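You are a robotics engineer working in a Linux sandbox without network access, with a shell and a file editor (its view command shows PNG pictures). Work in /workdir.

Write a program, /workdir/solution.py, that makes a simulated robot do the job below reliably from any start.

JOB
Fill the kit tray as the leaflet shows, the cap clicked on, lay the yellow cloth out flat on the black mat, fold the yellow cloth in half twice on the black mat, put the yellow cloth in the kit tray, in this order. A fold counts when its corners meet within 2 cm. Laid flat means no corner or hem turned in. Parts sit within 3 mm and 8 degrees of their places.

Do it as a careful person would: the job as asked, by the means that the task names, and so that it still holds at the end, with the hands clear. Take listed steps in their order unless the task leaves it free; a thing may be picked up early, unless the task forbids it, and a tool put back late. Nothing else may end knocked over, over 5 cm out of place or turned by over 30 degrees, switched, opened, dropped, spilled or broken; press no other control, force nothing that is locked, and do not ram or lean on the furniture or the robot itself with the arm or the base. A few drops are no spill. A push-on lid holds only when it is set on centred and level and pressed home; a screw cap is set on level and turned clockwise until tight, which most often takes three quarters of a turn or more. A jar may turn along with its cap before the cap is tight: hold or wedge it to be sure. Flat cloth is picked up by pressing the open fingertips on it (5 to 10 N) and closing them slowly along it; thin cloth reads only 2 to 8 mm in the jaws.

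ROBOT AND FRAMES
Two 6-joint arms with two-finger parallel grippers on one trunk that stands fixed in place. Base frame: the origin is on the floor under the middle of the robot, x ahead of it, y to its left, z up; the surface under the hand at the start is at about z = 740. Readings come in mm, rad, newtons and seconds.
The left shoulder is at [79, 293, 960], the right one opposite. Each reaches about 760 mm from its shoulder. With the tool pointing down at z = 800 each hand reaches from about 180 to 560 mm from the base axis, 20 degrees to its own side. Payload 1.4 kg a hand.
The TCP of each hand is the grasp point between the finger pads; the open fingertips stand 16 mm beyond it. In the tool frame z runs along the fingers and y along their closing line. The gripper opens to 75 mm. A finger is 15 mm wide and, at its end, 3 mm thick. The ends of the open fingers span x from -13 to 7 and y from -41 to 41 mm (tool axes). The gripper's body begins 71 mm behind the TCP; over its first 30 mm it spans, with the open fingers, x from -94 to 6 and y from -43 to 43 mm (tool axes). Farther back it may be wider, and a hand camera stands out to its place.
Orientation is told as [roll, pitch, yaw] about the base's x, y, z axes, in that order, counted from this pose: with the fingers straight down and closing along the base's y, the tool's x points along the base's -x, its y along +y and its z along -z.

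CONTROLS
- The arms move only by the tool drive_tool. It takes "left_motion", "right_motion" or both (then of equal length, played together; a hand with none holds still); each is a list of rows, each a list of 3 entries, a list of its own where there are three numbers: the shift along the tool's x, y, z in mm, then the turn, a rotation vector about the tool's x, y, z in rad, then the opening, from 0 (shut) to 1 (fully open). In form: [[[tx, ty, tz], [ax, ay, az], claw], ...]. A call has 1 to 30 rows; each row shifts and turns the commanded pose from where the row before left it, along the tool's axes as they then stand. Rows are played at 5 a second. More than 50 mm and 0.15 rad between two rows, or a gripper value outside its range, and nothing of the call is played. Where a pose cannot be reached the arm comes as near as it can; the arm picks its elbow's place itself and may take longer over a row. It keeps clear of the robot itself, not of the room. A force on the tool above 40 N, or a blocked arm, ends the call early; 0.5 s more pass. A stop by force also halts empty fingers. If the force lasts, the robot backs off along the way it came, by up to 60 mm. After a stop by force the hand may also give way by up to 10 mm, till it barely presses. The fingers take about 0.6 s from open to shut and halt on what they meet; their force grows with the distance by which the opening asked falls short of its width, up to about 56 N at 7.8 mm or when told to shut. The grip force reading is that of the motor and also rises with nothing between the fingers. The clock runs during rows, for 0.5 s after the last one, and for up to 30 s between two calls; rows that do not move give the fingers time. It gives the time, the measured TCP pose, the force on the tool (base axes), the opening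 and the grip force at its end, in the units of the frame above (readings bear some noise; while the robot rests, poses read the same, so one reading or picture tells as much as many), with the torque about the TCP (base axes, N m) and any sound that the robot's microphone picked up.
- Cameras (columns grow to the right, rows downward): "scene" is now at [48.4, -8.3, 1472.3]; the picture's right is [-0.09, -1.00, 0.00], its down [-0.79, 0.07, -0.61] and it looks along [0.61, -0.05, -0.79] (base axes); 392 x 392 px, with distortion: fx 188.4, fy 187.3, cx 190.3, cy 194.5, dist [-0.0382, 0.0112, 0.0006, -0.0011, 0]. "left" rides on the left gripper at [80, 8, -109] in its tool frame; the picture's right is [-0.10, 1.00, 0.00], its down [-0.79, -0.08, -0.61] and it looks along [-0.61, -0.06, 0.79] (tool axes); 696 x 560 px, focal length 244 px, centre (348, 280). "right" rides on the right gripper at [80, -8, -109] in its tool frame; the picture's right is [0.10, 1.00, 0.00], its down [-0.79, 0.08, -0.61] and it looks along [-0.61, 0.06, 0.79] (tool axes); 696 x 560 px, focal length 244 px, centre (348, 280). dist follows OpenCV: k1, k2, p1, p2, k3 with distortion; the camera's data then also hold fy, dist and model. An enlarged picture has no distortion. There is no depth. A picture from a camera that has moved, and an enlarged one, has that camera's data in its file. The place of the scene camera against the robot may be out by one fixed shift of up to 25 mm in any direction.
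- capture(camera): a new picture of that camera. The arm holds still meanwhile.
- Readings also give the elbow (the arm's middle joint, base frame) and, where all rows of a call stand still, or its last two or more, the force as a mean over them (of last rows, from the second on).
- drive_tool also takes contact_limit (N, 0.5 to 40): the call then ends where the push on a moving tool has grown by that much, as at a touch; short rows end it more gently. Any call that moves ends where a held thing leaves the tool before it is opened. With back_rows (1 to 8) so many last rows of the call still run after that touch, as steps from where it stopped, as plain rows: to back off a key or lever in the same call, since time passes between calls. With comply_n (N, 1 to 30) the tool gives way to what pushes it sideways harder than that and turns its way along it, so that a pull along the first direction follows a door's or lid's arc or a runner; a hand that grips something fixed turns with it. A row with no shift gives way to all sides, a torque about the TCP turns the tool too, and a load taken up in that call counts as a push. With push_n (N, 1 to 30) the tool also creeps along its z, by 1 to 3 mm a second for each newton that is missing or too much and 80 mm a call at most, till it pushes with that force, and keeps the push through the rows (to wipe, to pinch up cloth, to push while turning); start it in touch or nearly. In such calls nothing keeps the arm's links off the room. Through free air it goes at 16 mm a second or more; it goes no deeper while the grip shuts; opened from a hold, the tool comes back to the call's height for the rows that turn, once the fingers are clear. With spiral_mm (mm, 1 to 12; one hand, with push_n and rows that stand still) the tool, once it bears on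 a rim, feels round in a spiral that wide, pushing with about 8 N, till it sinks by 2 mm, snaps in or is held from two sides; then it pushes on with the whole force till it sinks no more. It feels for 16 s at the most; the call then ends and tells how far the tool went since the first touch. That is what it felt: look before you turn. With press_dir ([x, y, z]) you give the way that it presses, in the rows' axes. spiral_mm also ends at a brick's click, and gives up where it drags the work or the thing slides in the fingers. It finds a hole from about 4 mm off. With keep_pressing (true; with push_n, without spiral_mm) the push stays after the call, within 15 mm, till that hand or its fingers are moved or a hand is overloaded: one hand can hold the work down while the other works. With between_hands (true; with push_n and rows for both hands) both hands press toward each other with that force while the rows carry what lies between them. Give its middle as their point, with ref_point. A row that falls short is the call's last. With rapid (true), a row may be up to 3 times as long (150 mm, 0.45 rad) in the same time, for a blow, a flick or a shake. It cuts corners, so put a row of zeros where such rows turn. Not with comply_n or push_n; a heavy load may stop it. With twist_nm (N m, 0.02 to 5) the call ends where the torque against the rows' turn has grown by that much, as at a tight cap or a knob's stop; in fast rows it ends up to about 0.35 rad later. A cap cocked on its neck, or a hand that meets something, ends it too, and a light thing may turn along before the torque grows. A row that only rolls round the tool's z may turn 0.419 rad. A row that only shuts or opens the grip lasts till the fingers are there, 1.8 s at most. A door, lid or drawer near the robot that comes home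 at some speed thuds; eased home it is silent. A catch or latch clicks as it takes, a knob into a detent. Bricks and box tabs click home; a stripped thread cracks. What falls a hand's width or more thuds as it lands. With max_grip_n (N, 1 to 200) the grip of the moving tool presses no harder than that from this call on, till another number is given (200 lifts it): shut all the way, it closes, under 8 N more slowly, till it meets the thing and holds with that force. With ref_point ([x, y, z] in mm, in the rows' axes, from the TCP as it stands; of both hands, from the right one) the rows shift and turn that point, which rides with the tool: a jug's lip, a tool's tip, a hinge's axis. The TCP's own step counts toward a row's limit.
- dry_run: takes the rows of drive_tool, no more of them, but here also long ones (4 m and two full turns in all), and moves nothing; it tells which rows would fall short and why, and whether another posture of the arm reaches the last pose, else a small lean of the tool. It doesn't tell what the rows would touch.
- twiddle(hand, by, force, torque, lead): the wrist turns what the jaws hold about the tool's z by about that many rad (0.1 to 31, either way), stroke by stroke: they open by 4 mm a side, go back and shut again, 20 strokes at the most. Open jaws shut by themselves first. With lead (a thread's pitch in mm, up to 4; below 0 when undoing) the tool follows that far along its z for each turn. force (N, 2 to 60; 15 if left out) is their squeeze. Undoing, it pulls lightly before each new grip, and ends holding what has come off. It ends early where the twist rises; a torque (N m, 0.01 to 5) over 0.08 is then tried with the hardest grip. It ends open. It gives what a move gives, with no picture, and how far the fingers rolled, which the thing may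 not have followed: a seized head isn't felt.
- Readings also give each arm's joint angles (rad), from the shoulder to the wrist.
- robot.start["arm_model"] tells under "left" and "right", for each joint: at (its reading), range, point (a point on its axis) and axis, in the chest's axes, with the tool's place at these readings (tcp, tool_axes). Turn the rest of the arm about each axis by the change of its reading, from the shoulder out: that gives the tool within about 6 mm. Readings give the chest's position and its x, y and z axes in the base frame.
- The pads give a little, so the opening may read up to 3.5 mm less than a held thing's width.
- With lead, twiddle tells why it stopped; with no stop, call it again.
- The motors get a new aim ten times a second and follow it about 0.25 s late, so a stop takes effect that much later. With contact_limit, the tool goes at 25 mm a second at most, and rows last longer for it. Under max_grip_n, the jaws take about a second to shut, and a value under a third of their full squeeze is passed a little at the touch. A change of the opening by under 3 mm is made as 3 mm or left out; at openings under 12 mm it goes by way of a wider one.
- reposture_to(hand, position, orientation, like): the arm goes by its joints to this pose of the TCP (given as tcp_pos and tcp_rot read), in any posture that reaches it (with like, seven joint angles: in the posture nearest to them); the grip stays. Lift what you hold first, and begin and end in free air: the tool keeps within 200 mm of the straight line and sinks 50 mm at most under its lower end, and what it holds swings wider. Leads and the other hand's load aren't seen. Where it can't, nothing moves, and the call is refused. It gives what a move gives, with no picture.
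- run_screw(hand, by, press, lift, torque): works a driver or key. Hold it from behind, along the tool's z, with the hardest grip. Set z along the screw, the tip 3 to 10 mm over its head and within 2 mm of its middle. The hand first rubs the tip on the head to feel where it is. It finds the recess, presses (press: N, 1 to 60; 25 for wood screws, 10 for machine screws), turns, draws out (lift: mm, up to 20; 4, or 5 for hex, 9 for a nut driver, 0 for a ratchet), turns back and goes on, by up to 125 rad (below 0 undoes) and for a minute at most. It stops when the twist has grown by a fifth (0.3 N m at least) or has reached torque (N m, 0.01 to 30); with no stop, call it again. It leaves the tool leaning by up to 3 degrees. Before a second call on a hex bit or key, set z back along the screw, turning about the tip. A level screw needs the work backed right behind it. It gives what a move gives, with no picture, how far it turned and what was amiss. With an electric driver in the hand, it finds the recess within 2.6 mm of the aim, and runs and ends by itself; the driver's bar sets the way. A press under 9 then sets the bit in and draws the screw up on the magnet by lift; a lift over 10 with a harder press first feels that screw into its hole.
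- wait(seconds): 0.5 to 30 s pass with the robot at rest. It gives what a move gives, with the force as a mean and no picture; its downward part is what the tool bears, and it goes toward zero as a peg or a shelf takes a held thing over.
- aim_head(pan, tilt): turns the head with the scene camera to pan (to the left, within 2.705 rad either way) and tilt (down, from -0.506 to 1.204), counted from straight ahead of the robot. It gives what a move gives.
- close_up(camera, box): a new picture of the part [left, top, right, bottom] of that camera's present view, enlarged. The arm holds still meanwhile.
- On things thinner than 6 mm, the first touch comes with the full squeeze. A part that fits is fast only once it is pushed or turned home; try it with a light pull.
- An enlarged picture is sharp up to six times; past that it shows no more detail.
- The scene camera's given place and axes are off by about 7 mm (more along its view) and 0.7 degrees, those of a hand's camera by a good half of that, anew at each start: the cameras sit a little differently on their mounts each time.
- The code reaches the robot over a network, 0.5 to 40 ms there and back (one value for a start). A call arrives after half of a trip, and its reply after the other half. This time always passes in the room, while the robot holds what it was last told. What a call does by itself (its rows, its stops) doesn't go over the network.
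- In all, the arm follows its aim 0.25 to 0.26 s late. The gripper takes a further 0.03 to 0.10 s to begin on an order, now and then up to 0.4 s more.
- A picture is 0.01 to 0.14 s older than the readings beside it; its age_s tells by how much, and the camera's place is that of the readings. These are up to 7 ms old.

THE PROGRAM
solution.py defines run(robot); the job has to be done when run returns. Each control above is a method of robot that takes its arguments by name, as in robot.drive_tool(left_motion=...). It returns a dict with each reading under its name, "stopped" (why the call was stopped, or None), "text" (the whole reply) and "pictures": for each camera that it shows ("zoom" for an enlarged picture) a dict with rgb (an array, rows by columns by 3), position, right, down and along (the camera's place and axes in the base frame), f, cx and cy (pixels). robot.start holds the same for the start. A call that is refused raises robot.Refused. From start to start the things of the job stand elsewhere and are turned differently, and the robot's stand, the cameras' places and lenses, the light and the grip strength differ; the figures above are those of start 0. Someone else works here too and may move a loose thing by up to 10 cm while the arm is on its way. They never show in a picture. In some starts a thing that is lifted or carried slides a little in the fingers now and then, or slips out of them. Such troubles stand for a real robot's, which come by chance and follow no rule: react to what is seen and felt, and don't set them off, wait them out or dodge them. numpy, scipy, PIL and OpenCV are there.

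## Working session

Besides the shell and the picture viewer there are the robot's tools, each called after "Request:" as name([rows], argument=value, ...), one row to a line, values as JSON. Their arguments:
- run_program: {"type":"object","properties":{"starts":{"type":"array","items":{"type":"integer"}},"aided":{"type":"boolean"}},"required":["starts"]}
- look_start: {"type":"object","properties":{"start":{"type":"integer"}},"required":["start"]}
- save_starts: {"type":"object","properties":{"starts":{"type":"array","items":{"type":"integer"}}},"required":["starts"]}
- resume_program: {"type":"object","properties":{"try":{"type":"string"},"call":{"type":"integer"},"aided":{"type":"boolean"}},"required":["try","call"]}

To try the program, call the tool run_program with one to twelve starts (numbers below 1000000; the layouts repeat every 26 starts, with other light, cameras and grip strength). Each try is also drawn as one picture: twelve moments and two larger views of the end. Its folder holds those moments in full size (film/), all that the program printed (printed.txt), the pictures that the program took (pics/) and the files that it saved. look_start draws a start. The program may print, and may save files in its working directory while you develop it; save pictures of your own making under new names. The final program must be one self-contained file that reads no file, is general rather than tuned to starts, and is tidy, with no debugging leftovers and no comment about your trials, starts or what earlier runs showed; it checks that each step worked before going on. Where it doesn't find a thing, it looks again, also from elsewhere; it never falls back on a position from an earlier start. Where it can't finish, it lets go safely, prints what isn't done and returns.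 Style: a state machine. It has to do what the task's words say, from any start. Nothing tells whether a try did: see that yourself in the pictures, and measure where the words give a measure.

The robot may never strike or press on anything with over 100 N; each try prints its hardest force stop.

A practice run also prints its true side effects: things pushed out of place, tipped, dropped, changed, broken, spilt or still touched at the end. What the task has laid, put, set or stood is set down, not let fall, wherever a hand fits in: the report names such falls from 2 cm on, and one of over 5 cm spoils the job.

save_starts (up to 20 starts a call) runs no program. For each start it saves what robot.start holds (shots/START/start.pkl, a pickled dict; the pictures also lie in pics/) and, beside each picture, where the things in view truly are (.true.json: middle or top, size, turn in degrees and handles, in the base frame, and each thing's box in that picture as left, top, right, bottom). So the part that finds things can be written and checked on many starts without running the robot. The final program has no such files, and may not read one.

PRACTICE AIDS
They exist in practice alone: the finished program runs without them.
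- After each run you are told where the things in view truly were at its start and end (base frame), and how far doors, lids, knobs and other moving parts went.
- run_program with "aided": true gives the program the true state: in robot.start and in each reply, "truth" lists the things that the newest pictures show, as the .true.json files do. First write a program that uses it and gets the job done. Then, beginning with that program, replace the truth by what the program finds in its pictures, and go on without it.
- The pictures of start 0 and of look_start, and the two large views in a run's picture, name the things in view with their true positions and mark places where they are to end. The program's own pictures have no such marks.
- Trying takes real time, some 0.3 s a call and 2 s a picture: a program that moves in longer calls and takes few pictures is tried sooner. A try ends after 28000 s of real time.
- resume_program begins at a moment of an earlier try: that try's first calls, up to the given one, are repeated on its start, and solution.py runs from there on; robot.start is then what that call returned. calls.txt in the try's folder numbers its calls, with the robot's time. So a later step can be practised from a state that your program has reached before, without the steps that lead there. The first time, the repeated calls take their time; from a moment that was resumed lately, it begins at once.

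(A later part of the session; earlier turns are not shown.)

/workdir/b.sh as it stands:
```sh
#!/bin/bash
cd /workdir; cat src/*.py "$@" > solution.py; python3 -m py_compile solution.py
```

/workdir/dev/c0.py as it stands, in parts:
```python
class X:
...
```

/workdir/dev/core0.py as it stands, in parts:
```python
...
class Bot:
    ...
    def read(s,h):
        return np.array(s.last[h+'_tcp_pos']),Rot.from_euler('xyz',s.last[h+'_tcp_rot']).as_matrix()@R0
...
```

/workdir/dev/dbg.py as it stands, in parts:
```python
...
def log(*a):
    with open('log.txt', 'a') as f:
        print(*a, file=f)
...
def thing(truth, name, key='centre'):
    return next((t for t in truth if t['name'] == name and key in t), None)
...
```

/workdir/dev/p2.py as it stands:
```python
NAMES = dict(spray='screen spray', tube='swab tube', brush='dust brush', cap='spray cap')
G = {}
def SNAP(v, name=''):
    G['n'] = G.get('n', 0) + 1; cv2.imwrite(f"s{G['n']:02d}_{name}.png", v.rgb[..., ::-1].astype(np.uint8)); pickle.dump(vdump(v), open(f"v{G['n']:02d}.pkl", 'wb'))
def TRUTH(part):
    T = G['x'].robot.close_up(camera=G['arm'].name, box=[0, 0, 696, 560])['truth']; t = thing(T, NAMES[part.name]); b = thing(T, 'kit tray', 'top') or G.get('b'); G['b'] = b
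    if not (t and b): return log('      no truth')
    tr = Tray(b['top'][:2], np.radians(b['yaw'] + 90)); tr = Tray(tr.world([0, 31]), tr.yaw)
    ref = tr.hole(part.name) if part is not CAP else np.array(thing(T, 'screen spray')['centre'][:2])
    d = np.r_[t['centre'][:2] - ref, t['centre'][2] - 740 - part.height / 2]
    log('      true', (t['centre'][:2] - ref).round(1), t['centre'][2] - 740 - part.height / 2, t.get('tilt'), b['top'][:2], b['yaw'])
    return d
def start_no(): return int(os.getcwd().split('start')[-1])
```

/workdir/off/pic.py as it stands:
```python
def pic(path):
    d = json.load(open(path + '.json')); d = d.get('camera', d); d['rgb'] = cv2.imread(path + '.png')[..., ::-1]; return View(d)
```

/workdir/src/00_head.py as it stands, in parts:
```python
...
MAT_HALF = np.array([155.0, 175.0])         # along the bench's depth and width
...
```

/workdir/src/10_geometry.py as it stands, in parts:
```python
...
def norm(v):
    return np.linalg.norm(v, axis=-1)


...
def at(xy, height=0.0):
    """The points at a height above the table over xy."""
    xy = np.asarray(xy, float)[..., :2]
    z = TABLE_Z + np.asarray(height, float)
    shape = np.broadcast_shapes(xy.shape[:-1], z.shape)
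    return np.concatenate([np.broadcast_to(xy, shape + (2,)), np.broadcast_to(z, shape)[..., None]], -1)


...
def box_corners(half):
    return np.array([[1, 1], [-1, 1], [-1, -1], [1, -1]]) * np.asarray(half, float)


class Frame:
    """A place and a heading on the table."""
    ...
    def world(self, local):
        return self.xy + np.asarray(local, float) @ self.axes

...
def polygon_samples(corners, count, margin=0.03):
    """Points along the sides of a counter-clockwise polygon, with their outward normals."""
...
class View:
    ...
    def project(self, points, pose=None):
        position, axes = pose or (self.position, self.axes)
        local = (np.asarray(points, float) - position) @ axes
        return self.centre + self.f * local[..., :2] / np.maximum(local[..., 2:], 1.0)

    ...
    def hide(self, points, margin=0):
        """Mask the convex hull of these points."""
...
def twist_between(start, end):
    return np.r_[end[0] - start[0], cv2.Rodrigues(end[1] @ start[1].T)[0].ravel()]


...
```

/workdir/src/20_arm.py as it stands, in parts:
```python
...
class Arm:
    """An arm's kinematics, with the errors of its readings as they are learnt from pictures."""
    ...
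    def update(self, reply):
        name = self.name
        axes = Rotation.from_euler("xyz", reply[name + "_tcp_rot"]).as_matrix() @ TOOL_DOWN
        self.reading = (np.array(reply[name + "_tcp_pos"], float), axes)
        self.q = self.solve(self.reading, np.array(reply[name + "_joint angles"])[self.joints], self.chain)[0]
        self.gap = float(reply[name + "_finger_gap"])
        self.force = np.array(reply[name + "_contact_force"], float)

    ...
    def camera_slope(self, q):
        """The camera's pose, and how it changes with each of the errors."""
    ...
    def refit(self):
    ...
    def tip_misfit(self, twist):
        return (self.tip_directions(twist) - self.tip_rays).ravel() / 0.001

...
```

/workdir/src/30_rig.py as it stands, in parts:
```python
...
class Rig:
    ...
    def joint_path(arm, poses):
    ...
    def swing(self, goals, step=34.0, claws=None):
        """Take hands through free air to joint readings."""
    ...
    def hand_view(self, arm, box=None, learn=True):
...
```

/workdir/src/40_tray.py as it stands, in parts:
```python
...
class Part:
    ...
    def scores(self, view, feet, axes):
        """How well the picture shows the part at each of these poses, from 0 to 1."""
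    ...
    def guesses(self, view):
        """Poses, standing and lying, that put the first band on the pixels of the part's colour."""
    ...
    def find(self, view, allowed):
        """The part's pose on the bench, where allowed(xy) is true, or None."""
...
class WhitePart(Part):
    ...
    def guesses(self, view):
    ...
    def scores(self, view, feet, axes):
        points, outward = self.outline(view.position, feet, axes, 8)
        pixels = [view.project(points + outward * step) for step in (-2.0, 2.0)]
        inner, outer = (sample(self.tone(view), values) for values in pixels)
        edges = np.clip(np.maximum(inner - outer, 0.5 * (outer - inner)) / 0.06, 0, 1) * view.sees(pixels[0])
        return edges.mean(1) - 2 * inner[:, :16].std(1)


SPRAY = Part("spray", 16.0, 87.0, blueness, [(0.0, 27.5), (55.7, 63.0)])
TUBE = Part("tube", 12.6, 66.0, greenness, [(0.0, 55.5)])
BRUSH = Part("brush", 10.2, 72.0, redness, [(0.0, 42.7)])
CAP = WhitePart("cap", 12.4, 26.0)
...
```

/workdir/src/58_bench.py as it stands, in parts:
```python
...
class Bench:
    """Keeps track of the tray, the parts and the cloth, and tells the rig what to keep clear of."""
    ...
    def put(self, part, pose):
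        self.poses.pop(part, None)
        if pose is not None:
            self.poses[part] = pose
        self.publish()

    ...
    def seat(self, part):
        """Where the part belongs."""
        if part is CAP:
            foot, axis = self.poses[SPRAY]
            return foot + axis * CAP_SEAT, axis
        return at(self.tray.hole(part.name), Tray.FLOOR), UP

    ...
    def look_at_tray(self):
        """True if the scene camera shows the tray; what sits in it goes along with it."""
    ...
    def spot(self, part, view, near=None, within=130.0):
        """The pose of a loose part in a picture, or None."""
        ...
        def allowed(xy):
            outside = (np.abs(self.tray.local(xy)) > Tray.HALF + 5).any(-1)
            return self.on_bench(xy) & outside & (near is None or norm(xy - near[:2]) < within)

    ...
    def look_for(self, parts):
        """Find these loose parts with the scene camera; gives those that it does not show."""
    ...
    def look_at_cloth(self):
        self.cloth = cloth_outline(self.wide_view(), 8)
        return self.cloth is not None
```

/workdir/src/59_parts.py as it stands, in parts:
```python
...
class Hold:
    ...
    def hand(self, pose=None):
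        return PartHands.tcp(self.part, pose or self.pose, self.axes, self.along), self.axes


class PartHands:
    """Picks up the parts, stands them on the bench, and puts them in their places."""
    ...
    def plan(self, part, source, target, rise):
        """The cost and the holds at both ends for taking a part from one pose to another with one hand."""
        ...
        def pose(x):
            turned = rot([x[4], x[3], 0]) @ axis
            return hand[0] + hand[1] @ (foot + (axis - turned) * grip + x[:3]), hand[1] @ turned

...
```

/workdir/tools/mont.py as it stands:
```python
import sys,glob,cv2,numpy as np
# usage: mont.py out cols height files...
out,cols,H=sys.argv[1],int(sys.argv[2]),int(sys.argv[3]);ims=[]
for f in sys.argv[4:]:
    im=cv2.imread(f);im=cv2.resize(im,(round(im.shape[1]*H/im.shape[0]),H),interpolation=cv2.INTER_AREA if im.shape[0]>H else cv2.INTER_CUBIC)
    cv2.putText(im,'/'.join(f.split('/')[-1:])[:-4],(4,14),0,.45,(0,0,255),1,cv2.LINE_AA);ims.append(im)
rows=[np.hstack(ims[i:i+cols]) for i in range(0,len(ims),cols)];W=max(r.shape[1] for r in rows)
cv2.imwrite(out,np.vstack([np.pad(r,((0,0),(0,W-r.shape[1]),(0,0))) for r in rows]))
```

```bash
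cd /workdir && cat src/30_rig.py; cat dev/dbg.py dev/c0.py dev/y.py; cat last.sh; cat off/pic.py
```

```text
# ---------------------------------------------------------------- both arms and the cameras

class Rig:
    """Moves the arms to true poses and takes pictures whose camera poses are true."""

    def __init__(self, robot):
        self.robot = robot
        self.arms = [Arm(name, robot.start) for name in HANDS]
        self.left, self.right = self.arms
        self.reply = robot.start
        self.mat = None
        self.scene = robot.start["pictures"]["scene"]
        self.scene_error = np.zeros(6)
        self.obstacles = {}

    def other(self, arm):
        return self.right if arm is self.left else self.left

    def heard(self, reply):
        self.reply = reply
        for arm in self.arms:
            arm.update(reply)
        return reply

    def play(self, paths, claws=None, **options):
        """Drive along paths of joint readings of equal length; True if the call ran to its end."""
        count = len(next(iter(paths.values())))
        for first in range(0, count, 30):
            motions = {}
            for arm, path in paths.items():
                claw = np.broadcast_to((claws or {}).get(arm, arm.claw), count)
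                motions[arm.name + "_motion"] = [arm.row_to(*row) for row in list(zip(path, claw))[first:first + 30]]
            reply = self.heard(self.robot.drive_tool(**motions, **options))
            short = "out of reach" in reply["text"] and any(norm(arm.pose[0] - arm.goal[0]) > 25 for arm in paths)
            if reply["stopped"] or short or "push_n" in options or "comply_n" in options:
                for arm in paths:
                    arm.rest_here()
            if reply["stopped"] or short:
                return False
        return True

    def sync(self, *arms):
        """In free air, give the robot an absolute aim so that its commanded pose is known again."""
        for arm in arms:
            if arm.in_step:
                continue
            position, axes = arm.chain(arm.aim)[:2]
            angles = Rotation.from_matrix(axes @ TOOL_DOWN).as_euler("xyz")
            like = np.zeros(7)
            like[arm.joints] = arm.aim
            try:
                self.heard(self.robot.reposture_to(hand=arm.name, position=position.tolist(),
                                                   orientation=angles.tolist(), like=like.tolist()))
            except self.robot.Refused:
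                continue
            arm.command, arm.lead, arm.in_step = (position, axes), np.zeros(6), not self.reply["stopped"]

    @staticmethod
    def joint_path(arm, poses):
        path = []
        for pose in poses:
            q = arm.reach(pose, -0.02)
            if q is None:
                raise Trouble(f"the {arm.name} hand cannot reach {np.round(pose[0])}")
            path.append(q)
        return path

    def move(self, goals, step=20.0, claws=None, **options):
        """Move hands in straight lines through their lists of poses, in step with each other."""
        poses = {arm: [] for arm in goals}
        starts = {arm: arm.goal for arm in goals}
        for ends in zip(*goals.values()):
            twists = {arm: twist_between(starts[arm], end) for arm, end in zip(goals, ends)}
            count = max(max(norm(t[:3]) / step, norm(t[3:]) / min(0.105, step / 150)) for t in twists.values())
            count = max(int(np.ceil(count)), 1)
            for arm, end in zip(goals, ends):
                poses[arm] += [shifted(starts[arm], twists[arm] * (i + 1) / count) for i in range(count)]
                starts[arm] = end
        return self.play({arm: self.joint_path(arm, poses[arm]) for arm in goals}, claws, **options)

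    def line(self, arm, *poses, step=20.0, claw=None, **options):
        return self.move({arm: poses}, step, None if claw is None else {arm: claw}, **options)

    def shift(self, arm, offset, **options):
        position, axes = arm.goal
        return self.line(arm, (position + offset, axes), **options)

    def grip(self, claws, rows=4, **options):
        return self.play({arm: [arm.aim] * rows for arm in claws}, claws, **options)

    def settle(self, *arms, within=2.0):
        """Lead the joints on until friction no longer keeps the hands off their aims."""
        for _ in range(4):
            off = [arm for arm in arms if norm(arm.pose[0] - arm.goal[0]) > within]
            for arm in off:
                arm.lead = arm.lead + np.clip(arm.aim - arm.q, -0.02, 0.02)
            if not off or not self.play({arm: [arm.aim] for arm in off}):
                return

    def swing_path(self, arm, start, end, step):
        """A path by the joints that sinks no lower than the line between its ends."""
        heights = [arm.true_chain(q)[0][2] for q in (start, end)]
        for count in itertools.count(1):
            path = [start + (end - start) * i / count for i in range(count + 1)]
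            poses = [arm.chain(q)[:2] for q in path]
            twists = np.array([twist_between(a, b) for a, b in zip(poses, poses[1:])])
            if norm(twists[:, :3]).max() < step and norm(twists[:, 3:]).max() < 0.105:
                break
        for i in range(1, count):
            position, axes = arm.true_chain(path[i])[:2]
            lack = heights[0] + (heights[1] - heights[0]) * i / count - position[2]
            raised = arm.reach((position + UP * lack, axes), -0.02) if lack > 0 else None
            path[i] = path[i] if raised is None else raised
        return path[1:]

    @staticmethod
    def raised(arm, q, rise):
        """Joint readings with the hand higher by rise, and drawn in as far as that takes."""
        position, axes = arm.true_chain(q)[:2]
        inward = np.r_[unit(arm.base - position[:2]), 0]
        lifted = (arm.reach((position + UP * rise + inward * pull, axes), 0.0) for pull in np.arange(0, 2 * rise, 15))
        return next((found for found in lifted if found is not None), q)

    def route(self, arm, end, step, gap):
        """A path by the joints on which the hand and its load keep clear of what stands about."""
        best = (-np.inf, None)
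        for first, last in sorted(itertools.product((0, 50, 100, 160), repeat=2), key=sum):
            stops = [arm.aim, self.raised(arm, arm.aim, first), self.raised(arm, end, last), end]
            path = [q for a, b in zip(stops, stops[1:]) if a is not b for q in self.swing_path(arm, a, b, step)] or [end]
            dense = np.linspace([arm.aim] + path[:-1], path, 4).swapaxes(0, 1).reshape(-1, 6)
            positions, axes = map(np.array, zip(*(arm.true_chain(q)[:2] for q in dense)))
            gaps = self.clearance(positions, axes, gap=gap, load=arm.load)
            from_ends = [gaps[i] - 4 + 0.15 * norm(positions - positions[i]) for i in (0, -1)]
            spare = (gaps - np.minimum(np.min(from_ends, 0), 22)).min()
            if spare > best[0]:
                best = (spare, path)
            if spare >= 0:
                break
        return best[1]

    def in_turns(self, left, right):
        """The two arms' paths, with pauses where they would come too near each other; None if there is no way."""
        balls = [[arm.balls(q) for q in path] for arm, path in zip(self.arms, (left, right))]
        gaps = np.array([[ball_gap(a, b) for b in balls[1]] for a in balls[0]])
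        least = min(20.0, gaps[0, 0] - 3, gaps[-1, -1] - 3)
        ways = {(0, 0): []}
        for i, j in zip(*np.nonzero(gaps >= least)):
            before = [ways[cell] for cell in ((i - 1, j), (i, j - 1), (i - 1, j - 1)) if cell in ways]
            if before:
                ways[i, j] = min(before, key=len) + [(i, j)]
        way = ways.get((len(left) - 1, len(right) - 1))
        return way and {self.left: [left[i] for i, _ in way], self.right: [right[j] for _, j in way]}

    def swing(self, goals, step=34.0, claws=None):
        """Take hands through free air to joint readings."""
        self.sync(*goals)
        gaps = {arm: max(arm.gap, (claws or {}).get(arm, 0) * FULL_GAP) for arm in goals}
        paths = self.in_turns(*[[arm.aim] + (self.route(arm, goals[arm], step, gaps[arm]) if arm in goals else [])
                                for arm in self.arms])
        if paths is None:
            raise Trouble("the arms are in each other's way")
        if not self.play({arm: paths[arm] for arm in goals}, claws):
            raise Trouble("an arm was stopped on its way: " + str(self.reply["stopped"]))
        for arm in goals:
            lag = np.clip(arm.aim - arm.q, -0.01, 0.01) * arm.lead / arm.friction
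            arm.friction = np.clip(arm.friction + 0.15 * lag * arm.in_step, 0.001, 0.03)

    def park(self, *arms):
        """Swing the arms out to their sides, high above the bench."""
        self.swing({arm: np.array([-1.15, -0.1, 1.8, 1.35, 1.57, 0.0]) for arm in arms})

    def clearance(self, positions, axes, ignore=(), wall=None, skim=0.0, gap=None, load=()):
        """For any number of hand poses, how far the hand keeps from the bench, the trunk and what stands about.

        A wall (a point and a normal) is an upright plane that the hand has to stay in front of.
        The bench counts as lower by skim. The fingertips count only if their gap is given."""
        hand = np.vstack([Arm.HAND if gap is None else Arm.hand_balls(gap), *load])
        centres = positions[..., None, :] + hand[:, :3] @ np.swapaxes(axes, -1, -2)
        beam = self.shelf().max(0)
        gaps = [centres[..., 2] - TABLE_Z + skim, norm(np.maximum(centres - beam, 0)[..., ::2]), norm(centres[..., :2]) - 90]
        gaps += [norm(centres[..., :2] - arm.base) - 75 for arm in self.arms]
        if wall is not None:
            gaps.append((centres[..., :2] - wall[0]) @ wall[1])
        for name, (frame, half, height) in self.obstacles.items():
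            if name not in ignore:
                beyond = np.concatenate([np.abs(frame.local(centres)) - half, centres[..., 2:] - TABLE_Z - height], -1)
                gaps.append(norm(np.maximum(beyond, 0)))
        return (np.min(gaps, 0) - hand[:, 3]).min(-1)

    def allows(self, arm, positions, axes, room=0.12, clear=12.0, **options):
        positions = np.broadcast_to(positions, axes.shape[:-1])
        good = np.array(arm.rough_joints(positions, axes)[1] > room)
        good[good] = self.clearance(positions[good], axes[good], **options) > clear
        return good

    def apart(self, left, right):
        """The gap between the two arms at these joint readings."""
        return ball_gap(self.left.balls(left), self.right.balls(right))

    def hand_view(self, arm, box=None, learn=True):
        if box is None:
            view = View(self.robot.capture(camera=arm.name)["pictures"][arm.name])
        else:
            view = View(self.robot.close_up(camera=arm.name, box=[int(v) for v in box])["pictures"]["zoom"])
        q = arm.joints_in(view)
        view.hand = arm.true_chain(q)[:2]
        view.position, view.axes = arm.camera(view.hand)
        for part in arm.fingers(arm.gap):
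            view.hide(view.hand[0] + part @ view.hand[1].T, view.f * 0.012)
        if learn and self.learn_from(arm, q, view):
            view.hand = arm.true_chain(q)[:2]
            view.position, view.axes = arm.camera(view.hand)
        return view

    def hand_zoom(self, arm, points, margin=6):
        """A picture of a hand's camera, enlarged round these points."""
        whole = arm.lens
        pixels = whole.project(points, arm.camera(arm.pose))
        size = np.array(whole.gray.shape[::-1])
        half = size / 2 * np.clip(((np.ptp(pixels, axis=0) + 2 * margin) / size).max(), 1 / 6, 1)
        middle = np.clip((pixels.min(0) + pixels.max(0)) / 2, half, size - half)
        return self.hand_view(arm, np.rint(np.r_[middle - half, middle + half]), learn=False)

    def learn_from(self, arm, q, view):
        """Improve the arm's calibration by the mat's edges in a picture."""
        slack = 2 * arm.slack(q)
        guesses = [None]
        if slack > 0.05:
            guesses += [np.r_[0, 0, 0, turn] for turn in np.vstack([np.eye(3), -np.eye(3)]) * slack / 3]
        fits = [fit_to_mat(view, self.mat, min(slack, 0.08), guess) for guess in guesses]
        camera, information, counts = max(fits, key=lambda fit: fit[2].sum())
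        enough = np.sum(counts >= 10) >= 3 and counts.sum() >= 80 if slack > 0.05 else counts.sum() >= 25
        if enough:
            arm.learn(q, camera, information)
        return enough

    def aim_head(self, xy):
        offset = at(xy) - self.scene["position"]
        self.heard(self.robot.aim_head(pan=heading(offset), tilt=float(np.arctan2(-offset[2], norm(offset[:2])))))
        self.scene = self.robot.capture(camera="scene")["pictures"]["scene"]

    def scene_view(self, points=None):
        """An undistorted picture of the scene camera, enlarged round these points."""
        whole = View(self.scene)
        size = np.array(whole.gray.shape[::-1])
        box = np.r_[0, 0, size]
        if points is not None:
            pixels = whole.project(points, shifted((whole.position, whole.axes), self.scene_error))
            half = np.clip(np.ptp(pixels, axis=0).max() / 2 + 2, size.min() / 12, size.min() / 2)
            middle = np.clip((pixels.min(0) + pixels.max(0)) / 2, half, size - half)
            box = np.r_[middle - half, middle + half]
        view = View(self.robot.close_up(camera="scene", box=[int(round(v)) for v in box])["pictures"]["zoom"])
        view.position, view.axes = shifted((view.position, view.axes), self.scene_error)
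        for arm in self.arms:
            for hull in arm.hulls():
                view.hide(hull)
        view.hide(self.shelf(12))
        return view

    def shelf(self, margin=0):
        """Corners of the beam that carries the two arms."""
        shift = np.mean([arm.error[12:15] for arm in self.arms], 0)
        top = self.left.point[0, 2] - 20
        return shift + np.array(list(itertools.product([-120, 160 + margin], [-420, 420], [top - 60, top])))

    def locate_mat(self):
        """Find the mat with the scene camera and calibrate that camera on it."""
        for spot in ([430, 0], [430, 250], [430, -250]):
            self.aim_head(spot)
            self.mat = find_mat(self.scene_view(at(Frame(spot, 0).world(box_corners([330, 560])))))
            if self.mat is None:
                continue
            self.aim_head(self.mat.world([80, 60]))
            view = self.scene_view(at(self.mat.world(box_corners(MAT_HALF + 50))))
            camera, _, counts = fit_to_mat(view, self.mat, 0.02)
            if np.sum(counts >= 10) >= 3:
                self.scene_error = twist_between((view.position, view.axes), camera)
                return
        raise Trouble("the black mat was not found")

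    def survey_poses(self, arm, count):
        """Joint readings, as unlike as can be, from which the hand's camera sees much of the mat."""
        generator = np.random.default_rng(0)
        outline = at(polygon_samples(self.mat.world(box_corners(MAT_HALF)), 8)[0])
        candidates = []
        for _ in range(4000):
            xy = arm.base + generator.uniform(230, 620) * towards(
                heading(self.mat.xy - arm.base) + generator.uniform(-0.9, 0.9))
            yaw = heading(xy - arm.base) + generator.uniform(-1.4, 1.4)
            pose = (at(xy, generator.uniform(150, 300)),
                    hand_axes(yaw, generator.uniform(-0.3, 0.8)) @ rot([generator.uniform(-0.45, 0.45), 0, 0]))
            position, axes = arm.camera(pose)
            local = (outline - position) @ axes
            u, v = (local[:, :2] / np.maximum(local[:, 2:], 1)).T
            seen = (np.abs(u) < 1.25) & (v > -1.0) & (v < np.where(np.abs(u) < 0.6, 0.0, 0.3))
            hand = arm.outline(pose)
            if (seen.reshape(4, -1).sum(1).min() < 3 or seen.sum() < 22 or hand[:, 2].min() < TABLE_Z + 130
                    or hand[:, 0].min() < 190 or self.mat.local(hand)[:, 0].max() > 300):
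                continue
            q = arm.reach(pose, 0.15)
            if q is not None:
                candidates.append((q, arm.camera_slope(q)[1] / arm.PLAY[:, None]))
            if len(candidates) >= 90:
                break
        normal, chosen = np.linalg.inv(arm.doubt), []
        while candidates and len(chosen) < count:
            gains = [np.linalg.slogdet(normal + slope.T @ slope)[1] for _, slope in candidates]
            q, slope = candidates.pop(int(np.argmax(gains)))
            normal = normal + slope.T @ slope
            chosen.append(q)
        return chosen

    def locate_fingers(self, arm):
        """Learn how the camera sits on the hand from the fingertips, held up before the room's walls."""
        brightest = 0
        for swing, wrist in itertools.product((0.0, 0.4, -0.5, -1.0), (0.2, -0.3)):
            self.swing({arm: np.array([swing, -0.3, 1.9, wrist, 1.57, 0.0])}, claws={arm: 1.0})
            view = self.hand_view(arm, [248, 190, 448, 350], learn=False)
            brightest = np.maximum(brightest, view.gray)
            arm.tip_rays = fingertip_rays(brightest, view, arm.tip_directions(np.zeros(6)))
            if arm.tip_rays is not None:
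                return arm.refit()

    def calibrate(self, arm):
        """Look at the mat from several postures; gives the pictures, with their true camera poses."""
        poses, views = self.survey_poses(arm, 7), []
        while poses:
            q = poses.pop(int(np.argmin([np.abs(q - arm.aim).max() for q in poses])))
            self.swing({arm: q})
            views.append((arm.q.copy(), self.hand_view(arm)))
        if len(arm.sightings) < 4:
            raise Trouble(f"the {arm.name} camera does not show the mat")
        for q, view in views:
            view.position, view.axes = arm.camera(arm.true_chain(q)[:2])
            view.position, view.axes = fit_to_mat(view, self.mat, 0.01)[0]
        return [view for _, view in views]


def fingertip_rays(gray, view, expected):
    """Directions, in the camera's axes, of the two fingertips where they stand before a light ground."""
    gray = cv2.GaussianBlur(gray, (0, 0), 1.0)
    dark, light = np.percentile(gray[-len(gray) // 5:], 10), np.percentile(gray, 75)
    shade = np.clip((gray - dark) / (light - dark) * 2.5 - 0.4, 0, 1)
    size = int(0.04 * view.f)
    half = size // 2
    v, u = np.mgrid[-5 * size:5 * size + 1, -3 * size:3 * size + 1]
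    rays = []
    for side, ray in zip((-1, 1), expected):
        # A fingertip is the point of a long dark wedge that leans inwards.
        across, near = u * side, np.maximum(np.abs(u), np.abs(v)) <= size
        finger = (v > 2) & (across > 0.05 * v - 3) & (across < 0.5 * v)
        ground = near & ((v < -3) | (across < -0.3 * v - size / 3) | (across > v + size / 3))
        kernel = ground / ground.sum() - finger / finger.sum() - (finger & near) / (finger & near).sum()
        score = cv2.filter2D(shade, -1, kernel.astype(np.float32))
        score[:, np.abs((np.arange(gray.shape[1]) - view.centre[0]) / view.f - ray[0]) > 0.1] = 0
        score[:size] = score[-size:] = 0
        row, column = np.unravel_index(score.argmax(), score.shape)
        if score[row, column] < 0.75:
            return None
        patch = shade[row - half:row + half, column - half:column + half] < 0.5
        labels = ndimage.label(patch)[0]
        rows, columns = np.nonzero(patch & (labels == labels[-1, half + side * half // 4]))
        if len(rows) == 0 or rows.min() == 0:
            return None
        point = rows < rows.min() + 0.008 * view.f
        tip = np.array([column + columns[point].mean(), row + rows.min() - 0.5]) - half
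        rays.append((tip - view.centre) / view.f)
    spread = np.abs(np.diff(rays - expected, axis=0))
    return np.array(rays) if (spread < [0.14, 0.03]).all() else None


import pickle, time, os
np.set_printoptions(linewidth=200, suppress=True, precision=2)
_LOG = []
def log(*a):
    with open('log.txt', 'a') as f:
        print(*a, file=f)
def save_state(rig, name, **extra):
    pickle.dump(dict(arms=[{k: v for k, v in a.__dict__.items() if k != 'lens'} for a in rig.arms], mat=(rig.mat.xy, rig.mat.yaw), scene=rig.scene, scene_error=rig.scene_error, **extra), open(name, 'wb'))
def load_state(robot, name):
    d = pickle.load(open(name, 'rb')); rig = Rig.__new__(Rig); rig.robot = robot; rig.arms = []
    for a in d['arms']:
        arm = Arm.__new__(Arm); arm.__dict__.update(a); arm.measure_links(); arm.load = np.empty((0, 4)); arm.lens = View(pickle.load(open('/workdir/shots/%d/start.pkl' % int(name.split('start')[-1].split('/')[0]), 'rb'))['pictures'][arm.name]); arm.friction = a.get('friction', np.array([3.0, 11.0, 7.0, 5.0, 6.0, 4.0]) / 1000); arm.update(robot.start); arm.rest_here(); arm.claw = 0 if arm.gap < 12 else arm.gap / 75; rig.arms.append(arm)
    rig.left, rig.right = rig.arms; rig.mat = Frame(*d['mat']); rig.scene = d['scene']; rig.scene_error = d['scene_error']; rig.reply = robot.start; rig.obstacles = {}
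    return rig, d
def vdump(v):
    d = dict(v.__dict__); d['rgb'] = v.rgb.astype(np.uint8); d.pop('gray'); d = {k: x for k, x in d.items() if k in ('rgb','f','centre','position','axes','hidden','hand')}
    return d
def vload(d):
    v = View.__new__(View); v.__dict__.update(d); v.rgb = v.rgb.astype(np.float32); v.gray = v.rgb.mean(2); return v
def truth_frame(rig, truth):
    m = [t for t in truth if t['name'] == 'black mat'][0]
    F = Frame(m['top'][:2], np.radians(m['yaw'] + 90))
    return lambda p: np.concatenate([rig.mat.world(F.local(np.array(p, float))), np.array(p, float)[..., 2:]], -1)
def thing(truth, name, key='centre'):
    return next((t for t in truth if t['name'] == name and key in t), None)
class Spy:
    """logs every call with whatever its reply says beyond the readings"""
    def __init__(s, robot): s._r = robot; s.start = robot.start; s.Refused = robot.Refused; s.n = 0; s.truth = None
    def __getattr__(s, name):
        fn = getattr(s._r, name)
        def call(**kw):
            rep = fn(**kw); s.n += 1
            keys = ('clock', 'left_', 'right_', 'chest', 'head pan', 'truth')
            txt = ' | '.join(l for l in rep.get('text', '').split('\n') if l.strip() and not l.startswith(keys))
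            a = {k: (len(v) if k.endswith('motion') else v) for k, v in kw.items() if k != 'press_dir'}
            with open('spy.txt', 'a') as f:
                print(s.n, rep.get('clock'), name, a, rep.get('stopped') or '', txt[:600] if name not in ('capture', 'close_up') else '', [rep.get(h + k) for h in HANDS if h + '_motion' in kw for k in ('_tcp_pos', '_finger_gap', '_contact_force')], file=f)
            return rep
        return call
def guard(fn):
    def run(robot):
        import traceback
        try: fn(robot)
        except Exception: log('CRASH', traceback.format_exc()[-700:])
    return run
class X:
    def __init__(s, robot, state):
        robot = Spy(robot); s.robot = robot; s.rig, s.d = load_state(robot, state); s.rig.heard(robot.start)
        s.H = ClothHands(s.rig)
        s.T = robot.capture(camera='scene')['truth']; s.W = truth_frame(s.rig, s.T); s.n = 0
    def snap(s, name, pts=None):
        rig = s.rig
        v = rig.scene_view(at(rig.mat.world([[-170,-190],[-170,330],[230,-190],[230,330]])) if pts is None else pts)
        s.n += 1; cv2.imwrite(f's{s.n:02d}_{name}.png', v.rgb[..., ::-1].astype(np.uint8))
        return s.cloth(name)
    def cloth(s, name=''):
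        c = thing(s.robot.capture(camera='scene')['truth'], 'yellow cloth')
        if c is None: log(name, 'no cloth'); return
        C = s.W(c['own_corners']); s.C = C
        log(name, np.round(C).astype(int).tolist(), 'top', c['top_z'], 'open', c['lies_open'])
        return C
    def hsnap(s, arm, name):
        v = s.rig.hand_view(arm, learn=False); s.n += 1; cv2.imwrite(f's{s.n:02d}_{name}.png', v.rgb[..., ::-1].astype(np.uint8))
    def tcp(s, tip, R): return np.asarray(tip) - R @ [-3, 0, TIP] + UP * 10 * abs(R[2, 0])
    def over(s, arm, xy, R, h, claw=None):
        q = arm.reach((s.tcp(at(xy, h), R), R)); assert q is not None, 'unreachable'
        s.rig.swing({arm: q}, claws=None if claw is None else {arm: claw})
    def cap_away(s):
        rig = s.rig; a = rig.right; p = s.W(thing(s.T, 'spray cap')['centre'])[:2]; R = hand_axes(heading(p - a.base), .2)
        s.over(a, p, R, 130); rig.line(a, (at(p, 45), R)); rig.settle(a); rig.line(a, (at(p, 21), R), step=10); rig.settle(a)
        rig.grip({a: 0}, 6, max_grip_n=15); log('cap gap', a.gap); rig.shift(a, UP * 100)
        p = rig.mat.world([-60, -300]); R = hand_axes(0, .2); s.over(a, p, R, 100); rig.line(a, (at(p, 21), R), step=10); rig.grip({a: .6}, 4, max_grip_n=200); rig.shift(a, UP * 120); rig.park(a)
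class Y(X):
    def __init__(s, robot):
        robot = Spy(robot); s.robot = robot; s.rig = rig = Rig(robot); s.H = ClothHands(rig); s.n = 0
        rig.park(*rig.arms); rig.locate_mat(); s.views = []
        for arm in rig.arms:
            rig.locate_fingers(arm); s.views += rig.calibrate(arm); rig.park(arm)
        s.T = robot.capture(camera='scene')['truth']; s.W = truth_frame(rig, s.T)
#!/bin/bash
# logs and pictures of the last N runs
cd /workdir; ds=$(ls -d runs/* | tail -$1); for d in $ds; do echo "== $d"; grep -E "${2:-.}" $d/log.txt | sed 's/np.float64//g'; done; python3 tools/mont.py view/a.png ${3:-4} ${4:-300} $(for d in $ds; do ls $d/s[0-9]*.png; done)
def pic(path):
    d = json.load(open(path + '.json')); d = d.get('camera', d); d['rgb'] = cv2.imread(path + '.png')[..., ::-1]; return View(d)
```

```bash
cd /workdir && cat runs/124_start25/log.txt; cat runs/124_start25/spy.txt | cut -c1-220 | tail -20; ls runs/124_start25/pics | tail -10; cat off/base.py; cat off/det3.py
```

```text
True True
True []
0.5590977248537004 right 0.4999999999999999
   sight cap None
False
      true [ 131. -160.] 0.0 0 [620.0, -12.0] 46.0
CRASH Traceback (most recent call last):
  File "solution.py", line 2210, in run
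    try: fn(robot)
         ~~^^^^^^^
  File "solution.py", line 2267, in run
    log(P.pick(a)); TRUTH(CAP); P.bring(b, 34)
                                ~~~~~~~^^^^^^^
  File "solution.py", line 1544, in bring
    rig.swing({arm: rig.joint_path(arm, [self.hand_for(hold.axes, (hold.pose[0] + UP * height, hold.pose[1]))])[0]}, step=25)
                                         ~~~~~~~~~~~~~^^^^^^^^^^^^^^^^^^^^^^^^^^^^^^^^^^^^^^^^^^^^^^^^^^^^^^^
  File "solution.py", line 1515, in hand_for
    axis = axes @ self.inside[1]
                  ~~~~~~~~~~~^^^
TypeError: 'NoneType' object is not subscriptable

1 None capture {'camera': 'scene'}   []
2 None close_up {'camera': 'scene', 'box': [71, 99, 284, 312]}   []
3 None close_up {'camera': 'scene', 'box': [141, 145, 207, 210]}   []
4 None close_up {'camera': 'scene', 'box': [71, 99, 284, 312]}   []
5 None close_up {'camera': 'scene', 'box': [141, 145, 207, 211]}   []
6 None close_up {'camera': 'scene', 'box': [178, 171, 266, 259]}   []
7 None close_up {'camera': 'scene', 'box': [137, 154, 213, 230]}   []
8 None close_up {'camera': 'scene', 'box': [163, 125, 228, 190]}   []
9 147.3 reposture_to {'hand': 'right', 'position': [149.59993095046678, -501.60009113903925, 1006.6000695142877], 'orientation': [-0.003998932175144465, -0.08600032124337531, -1.1499999154068288], 'like': [-1.14935396733
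10 154.4 drive_tool {'right_motion': 28}  right joints allow a turn about the tool's z of: [2.094, -2.094] [[586.6, -203.4, 862.8], 46.3, [1.7, 1.9, 1.5]]
11 None close_up {'camera': 'right', 'box': [286, 133, 434, 252]}   []
12 None capture {'camera': 'right'}   []
13 None close_up {'camera': 'right', 'box': [0, 0, 696, 560]}   []
153_zoom.json
153_zoom.png
154_zoom.json
154_zoom.png
158_zoom.json
158_zoom.png
159_right.json
159_right.png
160_zoom.json
160_zoom.png
import glob, pickle, json, sys
for f in sorted(glob.glob('/workdir/src/*.py')): exec(compile(open(f).read(), f, 'exec'))
exec(open('/workdir/dev/dbg.py').read())
class Fake:
    def __init__(s, n): s.start = pickle.load(open(f'/workdir/shots/{n}/start.pkl', 'rb'))
def truth_of(n):
    d = json.load(open(f'/workdir/shots/{n}/pics/000_scene.true.json')); return d if isinstance(d, list) else d.get('things', d)
def off_rig(n):
    rig = Rig(Fake(n)); T = truth_of(n); m = [t for t in T if t['name'] == 'black mat'][0]
    rig.mat = Frame(m['top'][:2], np.radians(m['yaw'] + 90)); return rig, T
LAYOUTS = [0, 1, 4, 7, 8, 15, 17, 20, 23, 3, 13, 16, 24]
exec(open('/workdir/off/base.py').read()); exec(open('/workdir/off/pic.py').read())
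def test(label, v, tp, allowed):
    t0 = time.time(); feet, axes = CAP.guesses(v); ok = allowed(feet[:, :2]); feet, axes = feet[ok], axes[ok]; s = CAP.scores(v, feet, axes); near = norm(feet - tp) < 25
    pose = CAP.find(v, allowed); sh = pose and CAP.fit(v, lambda x: (pose[0] + x, UP), [2, 2, .5], 2)[1]
    print(label, f'near {s[near].max(initial=-1):.2f} far {s[~near].max(initial=-1):.2f}', pose and (pose[0] - tp).round(1), sh and round(sh, 2), round(time.time() - t0, 1))
for f in sorted(glob.glob('/workdir/runs/115*/state.pkl')):
    d = pickle.load(open(f, 'rb')); M = Frame(*d['mat']); n = int(f.split('start')[1].split('/')[0]); T = truth_of(n) + d['truth']
    class R: mat = M
    W = truth_frame(R, T); tr = find_tray(vload(d['wide']), M); allowed = lambda xy: (np.abs(M.local(xy) - [130, 60]) < [305, 460]).all(-1) & (np.abs(tr.local(xy)) > Tray.HALF + 5).any(-1)
    for v in map(vload, d['scene_views']):
        for P, k in ((SPRAY, 'screen spray'), (TUBE, 'swab tube'), (BRUSH, 'dust brush')): v.hide(P.hull(at(W(thing(T, k)['centre'])), UP))
        test(n, v, at(W(thing(T, 'spray cap')['centre'])), allowed)
for k in ('158_zoom', '159_right'): test(k, pic('/workdir/runs/123_start25/pics/' + k), at([625, -222]), lambda xy: norm(xy - [625, -222]) < 100)
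name, p, v = pickle.load(open('/workdir/runs/117_start14/close.pkl', 'rb'))[3]; test('close', vload(v), at(p), lambda xy: norm(xy - p) < 100)
```

```bash
cd /workdir && cat > off/det4.py <<'E'
exec(open('/workdir/off/base.py').read()); exec(open('/workdir/off/pic.py').read())
for k in ('158_zoom', '159_right'):
    v = pic('/workdir/runs/124_start25/pics/' + k); tp = at([625, -222]); allowed = lambda xy: norm(xy - [625, -222]) < 100
    feet, axes = CAP.guesses(v); ok = allowed(feet[:, :2]); print(len(feet), ok.sum()); feet, axes = feet[ok], axes[ok]; s = CAP.scores(v, feet, axes); print(s.max(), feet[s.argmax()], CAP.find(v, allowed))
    v.hide(np.array([[0,0,0],[1,1,1],[0,1,0.]]))
E
python3 off/det4.py; python3 tools/mont.py view/a.png 2 500 runs/124_start25/pics/158_zoom.png runs/124_start25/pics/159_right.png
```

```text
1500 1265
0.8659933 [ 634.5 -217.5  740. ] (array([ 632.3 , -217.24,  740.05]), array([0., 0., 1.]))
1500 315
0.88479084 [ 634.5 -216.   740. ] (array([ 632.52, -217.43,  740.02]), array([0., 0., 1.]))
```

View /workdir/view/a.png

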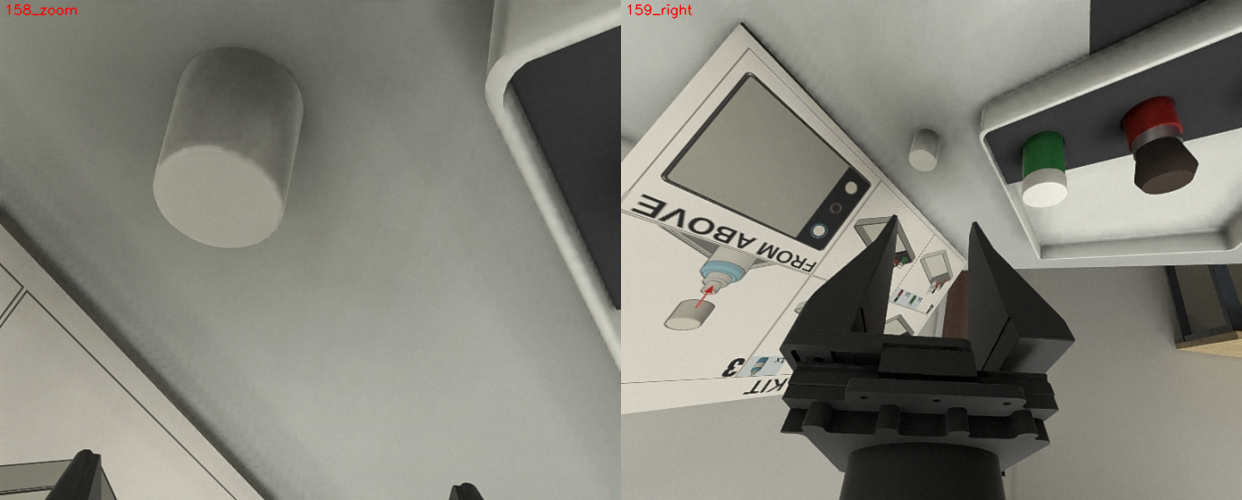

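```bash
cd /workdir && cat > dev/p5.py <<'E'
@guard
def run(robot):
    x = G['x'] = X(robot, f'/workdir/runs/115_start{start_no()}/state.pkl'); rig = x.rig; B = Bench(rig); P = PartHands(rig, B)
    log(B.look_at_tray(), B.look_at_cloth())
    for p in (SPRAY, TUBE, BRUSH): B.put(p, B.seat(p))
    log(B.look_at_tray(), B.look_for([CAP])); part = CAP; log(B.poses[CAP], x.W(thing(x.T, 'spray cap')['centre']))
    cost, a, b = P.plan(part, B.poses[part], B.seat(part), 35); arm = G['arm'] = a.arm; log(cost, arm.name, np.arccos(-a.axes[2, 2]), a.hand()[0])
    rig.swing({arm: rig.joint_path(arm, [(a.hand()[0] - a.axes[:, 2] * 70, a.axes)])[0]}, claws={arm: .6}); log(arm.pose[0], arm.reading[0], arm.error)
    v = rig.hand_view(arm, learn=False); log(B.spot(CAP, v, a.pose[0]), CAP.find(v, lambda xy: norm(xy - a.pose[0][:2]) < 130)); v.rgb[v.hidden > 0] *= .4; SNAP(v)
E
./b.sh dev/dbg.py dev/c0.py dev/y.py dev/p2.py dev/p5.py
```

```text
(no output)
```

Request:
resume_program(try="122_start25", call=123, aided=true)

```text
start 25: the program ran to its end; ended at 154 s after 11 calls; force stops 0; side effects: none; picture: runs/125_start25/film.png
truly, at the start (base frame, mm): screen spray middle [405.0, -93.0, 784.0], turned -49.0 degrees; dust brush middle [409.0, -242.0, 776.0], turned 34.0 degrees; swab tube middle [396.0, -345.0, 773.0], turned 160.0 degrees; spray cap middle [625.0, -222.0, 753.0], turned -60.0 degrees; yellow cloth middle [490.0, 186.0, 756.0], its own corners [[579.0, 260.0, 742.0], [522.0, 176.0, 741.0], [499.0, 85.0, 741.0], [429.0, 244.0, 710.0]], 32% lying open; black mat top [344.0, -111.0, 740.0], turned -135.0 degrees; kit tray top [620.0, -12.0, 744.0], turned 46.0 degrees; face plate middle [258.0, -499.0, 755.0], turned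 -135.0 degrees; panel rest middle [258.0, -499.0, 746.0], turned -135.0 degrees; thumb nut middle [320.0, -397.0, 745.0], turned -135.0 degrees; thumb nut middle [356.0, -434.0, 745.0], turned -135.0 degrees; thumb nut middle [283.0, -361.0, 745.0], turned -135.0 degrees; thumb nut middle [393.0, -471.0, 745.0], turned -135.0 degrees; encoder knob middle [332.0, -615.0, 747.0], turned -135.0 degrees; terminal case middle [134.0, -622.0, 766.0], turned -135.0 degrees; kit tray middle [599.0, -35.0, 755.0], turned 46.0 degrees
truly, at the end (base frame, mm): screen spray middle [494.0, -62.0, 787.0], turned -28.0 degrees; dust brush middle [537.0, -102.0, 780.0], turned 12.0 degrees; swab tube middle [576.0, -141.0, 777.0], turned -152.0 degrees; spray cap middle [625.0, -222.0, 753.0], turned -60.0 degrees; yellow cloth middle [490.0, 186.0, 756.0], its own corners [[579.0, 260.0, 742.0], [522.0, 176.0, 741.0], [499.0, 85.0, 741.0], [429.0, 244.0, 710.0]], 32% lying open; black mat top [344.0, -111.0, 740.0], turned -135.0 degrees; kit tray top [620.0, -12.0, 744.0], turned 46.0 degrees; kit tray middle [598.0, -35.0, 755.0], turned 46.0 degrees; care kit leaflet middle [798.0, -288.0, 873.0], turned -139.0 degrees
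```

```bash
cd /workdir && ./last.sh 1 . 1 500
```

```text
== runs/125_start25
True True
True []
(array([ 650.08, -209.53,  739.99]), array([0., 0., 1.])) [ 650.89 -210.08  753.  ]
0.5591047273273091 right 0.4999999999999999 [ 650.08 -209.53  761.82]
[ 617.97 -216.27  826.01] [ 587.1 -204.   862.3] [  0.01   0.     0.03  -0.    -0.02   0.03   0.     0.02   0.03   0.11   0.09   0.01  52.74 -30.21   2.91   0.06   0.05   0.01 -10.69   1.67   8.32   0.02   0.02   0.01]
None None
```

View /workdir/view/a.png

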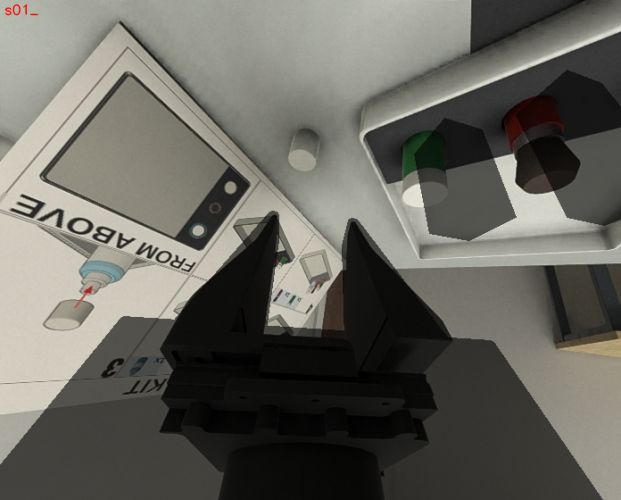

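```bash
cd /workdir && cat > off/cal1.py <<'E'
exec(open('/workdir/off/base.py').read())
for f in sorted(glob.glob('/workdir/runs/*/state.pkl')):
    d = pickle.load(open(f, 'rb'))
    if int(f.split('/')[-2][:3]) < 28: continue
    print(f.split('/')[-2], np.round(d['mat'][0]), np.degrees(d['mat'][1]), list(d.keys()))
    for a in d['arms']:
        arm = Arm.__new__(Arm); arm.__dict__.update(a)
        res = []
        for q, cam, info in arm.sightings:
            miss = twist_between(arm.camera_slope(q)[0], cam); res.append(miss @ info @ miss)
        print('  ', arm.name, arm.error[12:15].round(), (arm.error[15:18] * 57.3).round(1), arm.error[18:21].round(1), 'chi2', np.round(res).astype(int))
E
python3 off/cal1.py
```

```text
028_start0 [ 440. -140.] 0.0 ['arms', 'mat', 'scene', 'scene_error']
   left [25. -3.  1.] [-0.1 -0.5  0.2] [ 2.9 -2.5 -1.4] chi2 [3 3 2 1 1 2 6]
   right [ 31. -11.  -3.] [-0.2 -0.9  0. ] [-7.2  2.7  9.3] chi2 [2 7 3 7 3 5 8]
028_start1 [396.  48.] 0.0 ['arms', 'mat', 'scene', 'scene_error']
   left [ -1. -16.   2.] [-0.  -0.6 -0. ] [ 1.1 -1.2 -3.6] chi2 [21386     2    13     1     1     1     1]
   right [ 13. -21.   1.] [ 0.  -0.4  0.5] [ 5.7  2.4 -4.8] chi2 [ 7  5  2  2  1 13  3]
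028_start13 [ 352. -128.] -44.0 ['arms', 'mat', 'scene', 'scene_error']
   left [ -2. -20.   3.] [-0.1 -0.5  1. ] [-1.7 -1.1 -3.5] chi2 [ 2  1  1  2 13  1  7]
   right [-10. -23.   1.] [-0.2 -0.3  0.4] [-0.1  2.4  1.4] chi2 [4 2 2 4 7 7 1]
028_start22 [ 380. -160.] 0.0 ['arms', 'mat', 'scene', 'scene_error']
   left [ 8. 29.  3.] [-0.5 -0.8 -0.3] [-5.6 -0.3  2. ] chi2 [49  3 11 15  9  6  2]
   right [ 6. 22. -0.] [ 0.1 -0.7  0.1] [-0.3  3.1  0.7] chi2 [ 2  1  1  3  4  3 10]
028_start8 [ 444. -248.] 0.0 ['arms', 'mat', 'scene', 'scene_error']
   left [27. -5.  2.] [-1.2 -0.8  0.3] [-3.4 -0.9  5.7] chi2 [236  23  49  36  18  15   6]
   right [ 16. -14.   3.] [-0.  -0.5 -0.2] [-4.   3.2  1.6] chi2 [4 3 6 7 1 5 2]
115_start14 [ 420. -112.] 0.0 ['arms', 'mat', 'scene', 'scene_error', 'views', 'scene_views', 'wide', 'truth']
   left [-1. 22.  2.] [-0.1 -0.8 -0. ] [-8.9  1.7  8.3] chi2 [2 3 3 3 3 3 5]
   right [-1. 18. -3.] [ 0.3 -0.5 -0.2] [ 3.5  2.6 -0.4] chi2 [1 5 6 5 1 2 3]
115_start17 [372. 224.] 0.0 ['arms', 'mat', 'scene', 'scene_error', 'views', 'scene_views', 'wide', 'truth']
   left [-8. 10.  1.] [-0.1 -0.4 -0.2] [-4.9  1.2  4.2] chi2 [7 4 3 3 3 1 2]
   right [-3.  7.  1.] [ 0.3 -1.4  0.3] [ 0.8 -2.6  2.5] chi2 [ 6  2  3  4  5  8 13]
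115_start20 [ 472. -100.] 0.0 ['arms', 'mat', 'scene', 'scene_error', 'views', 'scene_views', 'wide', 'truth']
   left [ -5. -13.   1.] [-0.1 -0.8 -0.2] [ 2.7 -1.2 -5.4] chi2 [3 5 2 1 3 1 3]
   right [-16. -15.   2.] [ 0.1 -0.1  0.3] [2.4 3.  0.5] chi2 [17  4  3 12  6  3  1]
115_start25 [ 368. -104.] -44.0 ['arms', 'mat', 'scene', 'scene_error', 'views', 'scene_views', 'wide', 'truth']
   left [27.  5. -1.] [-0.3 -0.9  0.8] [-3.3 -4.1  7.3] chi2 [4 2 1 4 4 1 1]
   right [ 53. -30.   3.] [3.5 3.  0.8] [-10.7   1.7   8.3] chi2 [   9   50  392 2682  231  838   93]
115_start3 [ 348. -164.] -44.0 ['arms', 'mat', 'scene', 'scene_error', 'views', 'scene_views', 'wide', 'truth']
   left [ 2. 21.  1.] [ 0.  -0.3  1.3] [-4.3 -0.5  4.2] chi2 [ 3  6 11  5  8  6  4]
   right [13. 13. -1.] [ 0.2 -1.   0.4] [-1.9  4.8  2.3] chi2 [4 6 3 5 3 2 4]
```

```bash
cd /workdir && cat > off/cal2.py <<'E'
exec(open('/workdir/off/base.py').read())
d = pickle.load(open('/workdir/runs/115_start25/state.pkl', 'rb')); M = Frame(*d['mat'])
arm = Arm.__new__(Arm); arm.__dict__.update(d['arms'][1])
print(arm.tip_rays, arm.tip_misfit(arm.error[18:]))
S = arm.sightings
def chi(): return np.round([(lambda m: m @ i @ m)(twist_between(arm.camera_slope(q)[0], c)) for q, c, i in S]).astype(int)
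for drop in range(-1, 7):
    arm.error = Arm.USUAL.copy(); arm.sightings = [s for i, s in enumerate(S) if i != drop]
    for _ in range(10): arm.refit()
    print(drop, arm.error[12:15].round(), chi())
ims = []
for k, v in enumerate(map(vload, d['views'][7:])):
    im = v.rgb[..., ::-1].astype(np.uint8).copy(); P = at(polygon_samples(M.world(box_corners(MAT_HALF)), 30)[0])
    for p in v.project(P, S[k][1]): cv2.circle(im, tuple(np.clip(p, -999, 999).astype(int).tolist()), 3, (0, 0, 255), -1)
    cv2.imwrite(f'/workdir/view/c{k}.png', im)
E
python3 off/cal2.py; python3 tools/mont.py view/a.png 4 300 view/c[0-6].png
```

```text
[[-0.28 -0.17]
 [ 0.3  -0.12]] [-0.05 -0.39 -0.13  0.29]
-1 [ 67. -36.  -5.] [406 574  69 869  32 310  12]
0 [ 69. -37.  -5.] [714 683  56 750  28 240  18]
1 [ 71. -40. -10.] [489 791  86 598  21 266  14]
2 [ 70. -44.  -7.] [110 623 296 721  30 457  16]
3 [ 64. -32.  -0.] [ 337  408   61 1272   52  390   10]
4 [ 59. -27.   6.] [ 557  258  145 1356  308  115   17]
5 [ 67. -37.  -7.] [ 235  476   89 1110   32  495    6]
6 [ 67. -32.  -7.] [590 678  48 762  20 230 100]
```

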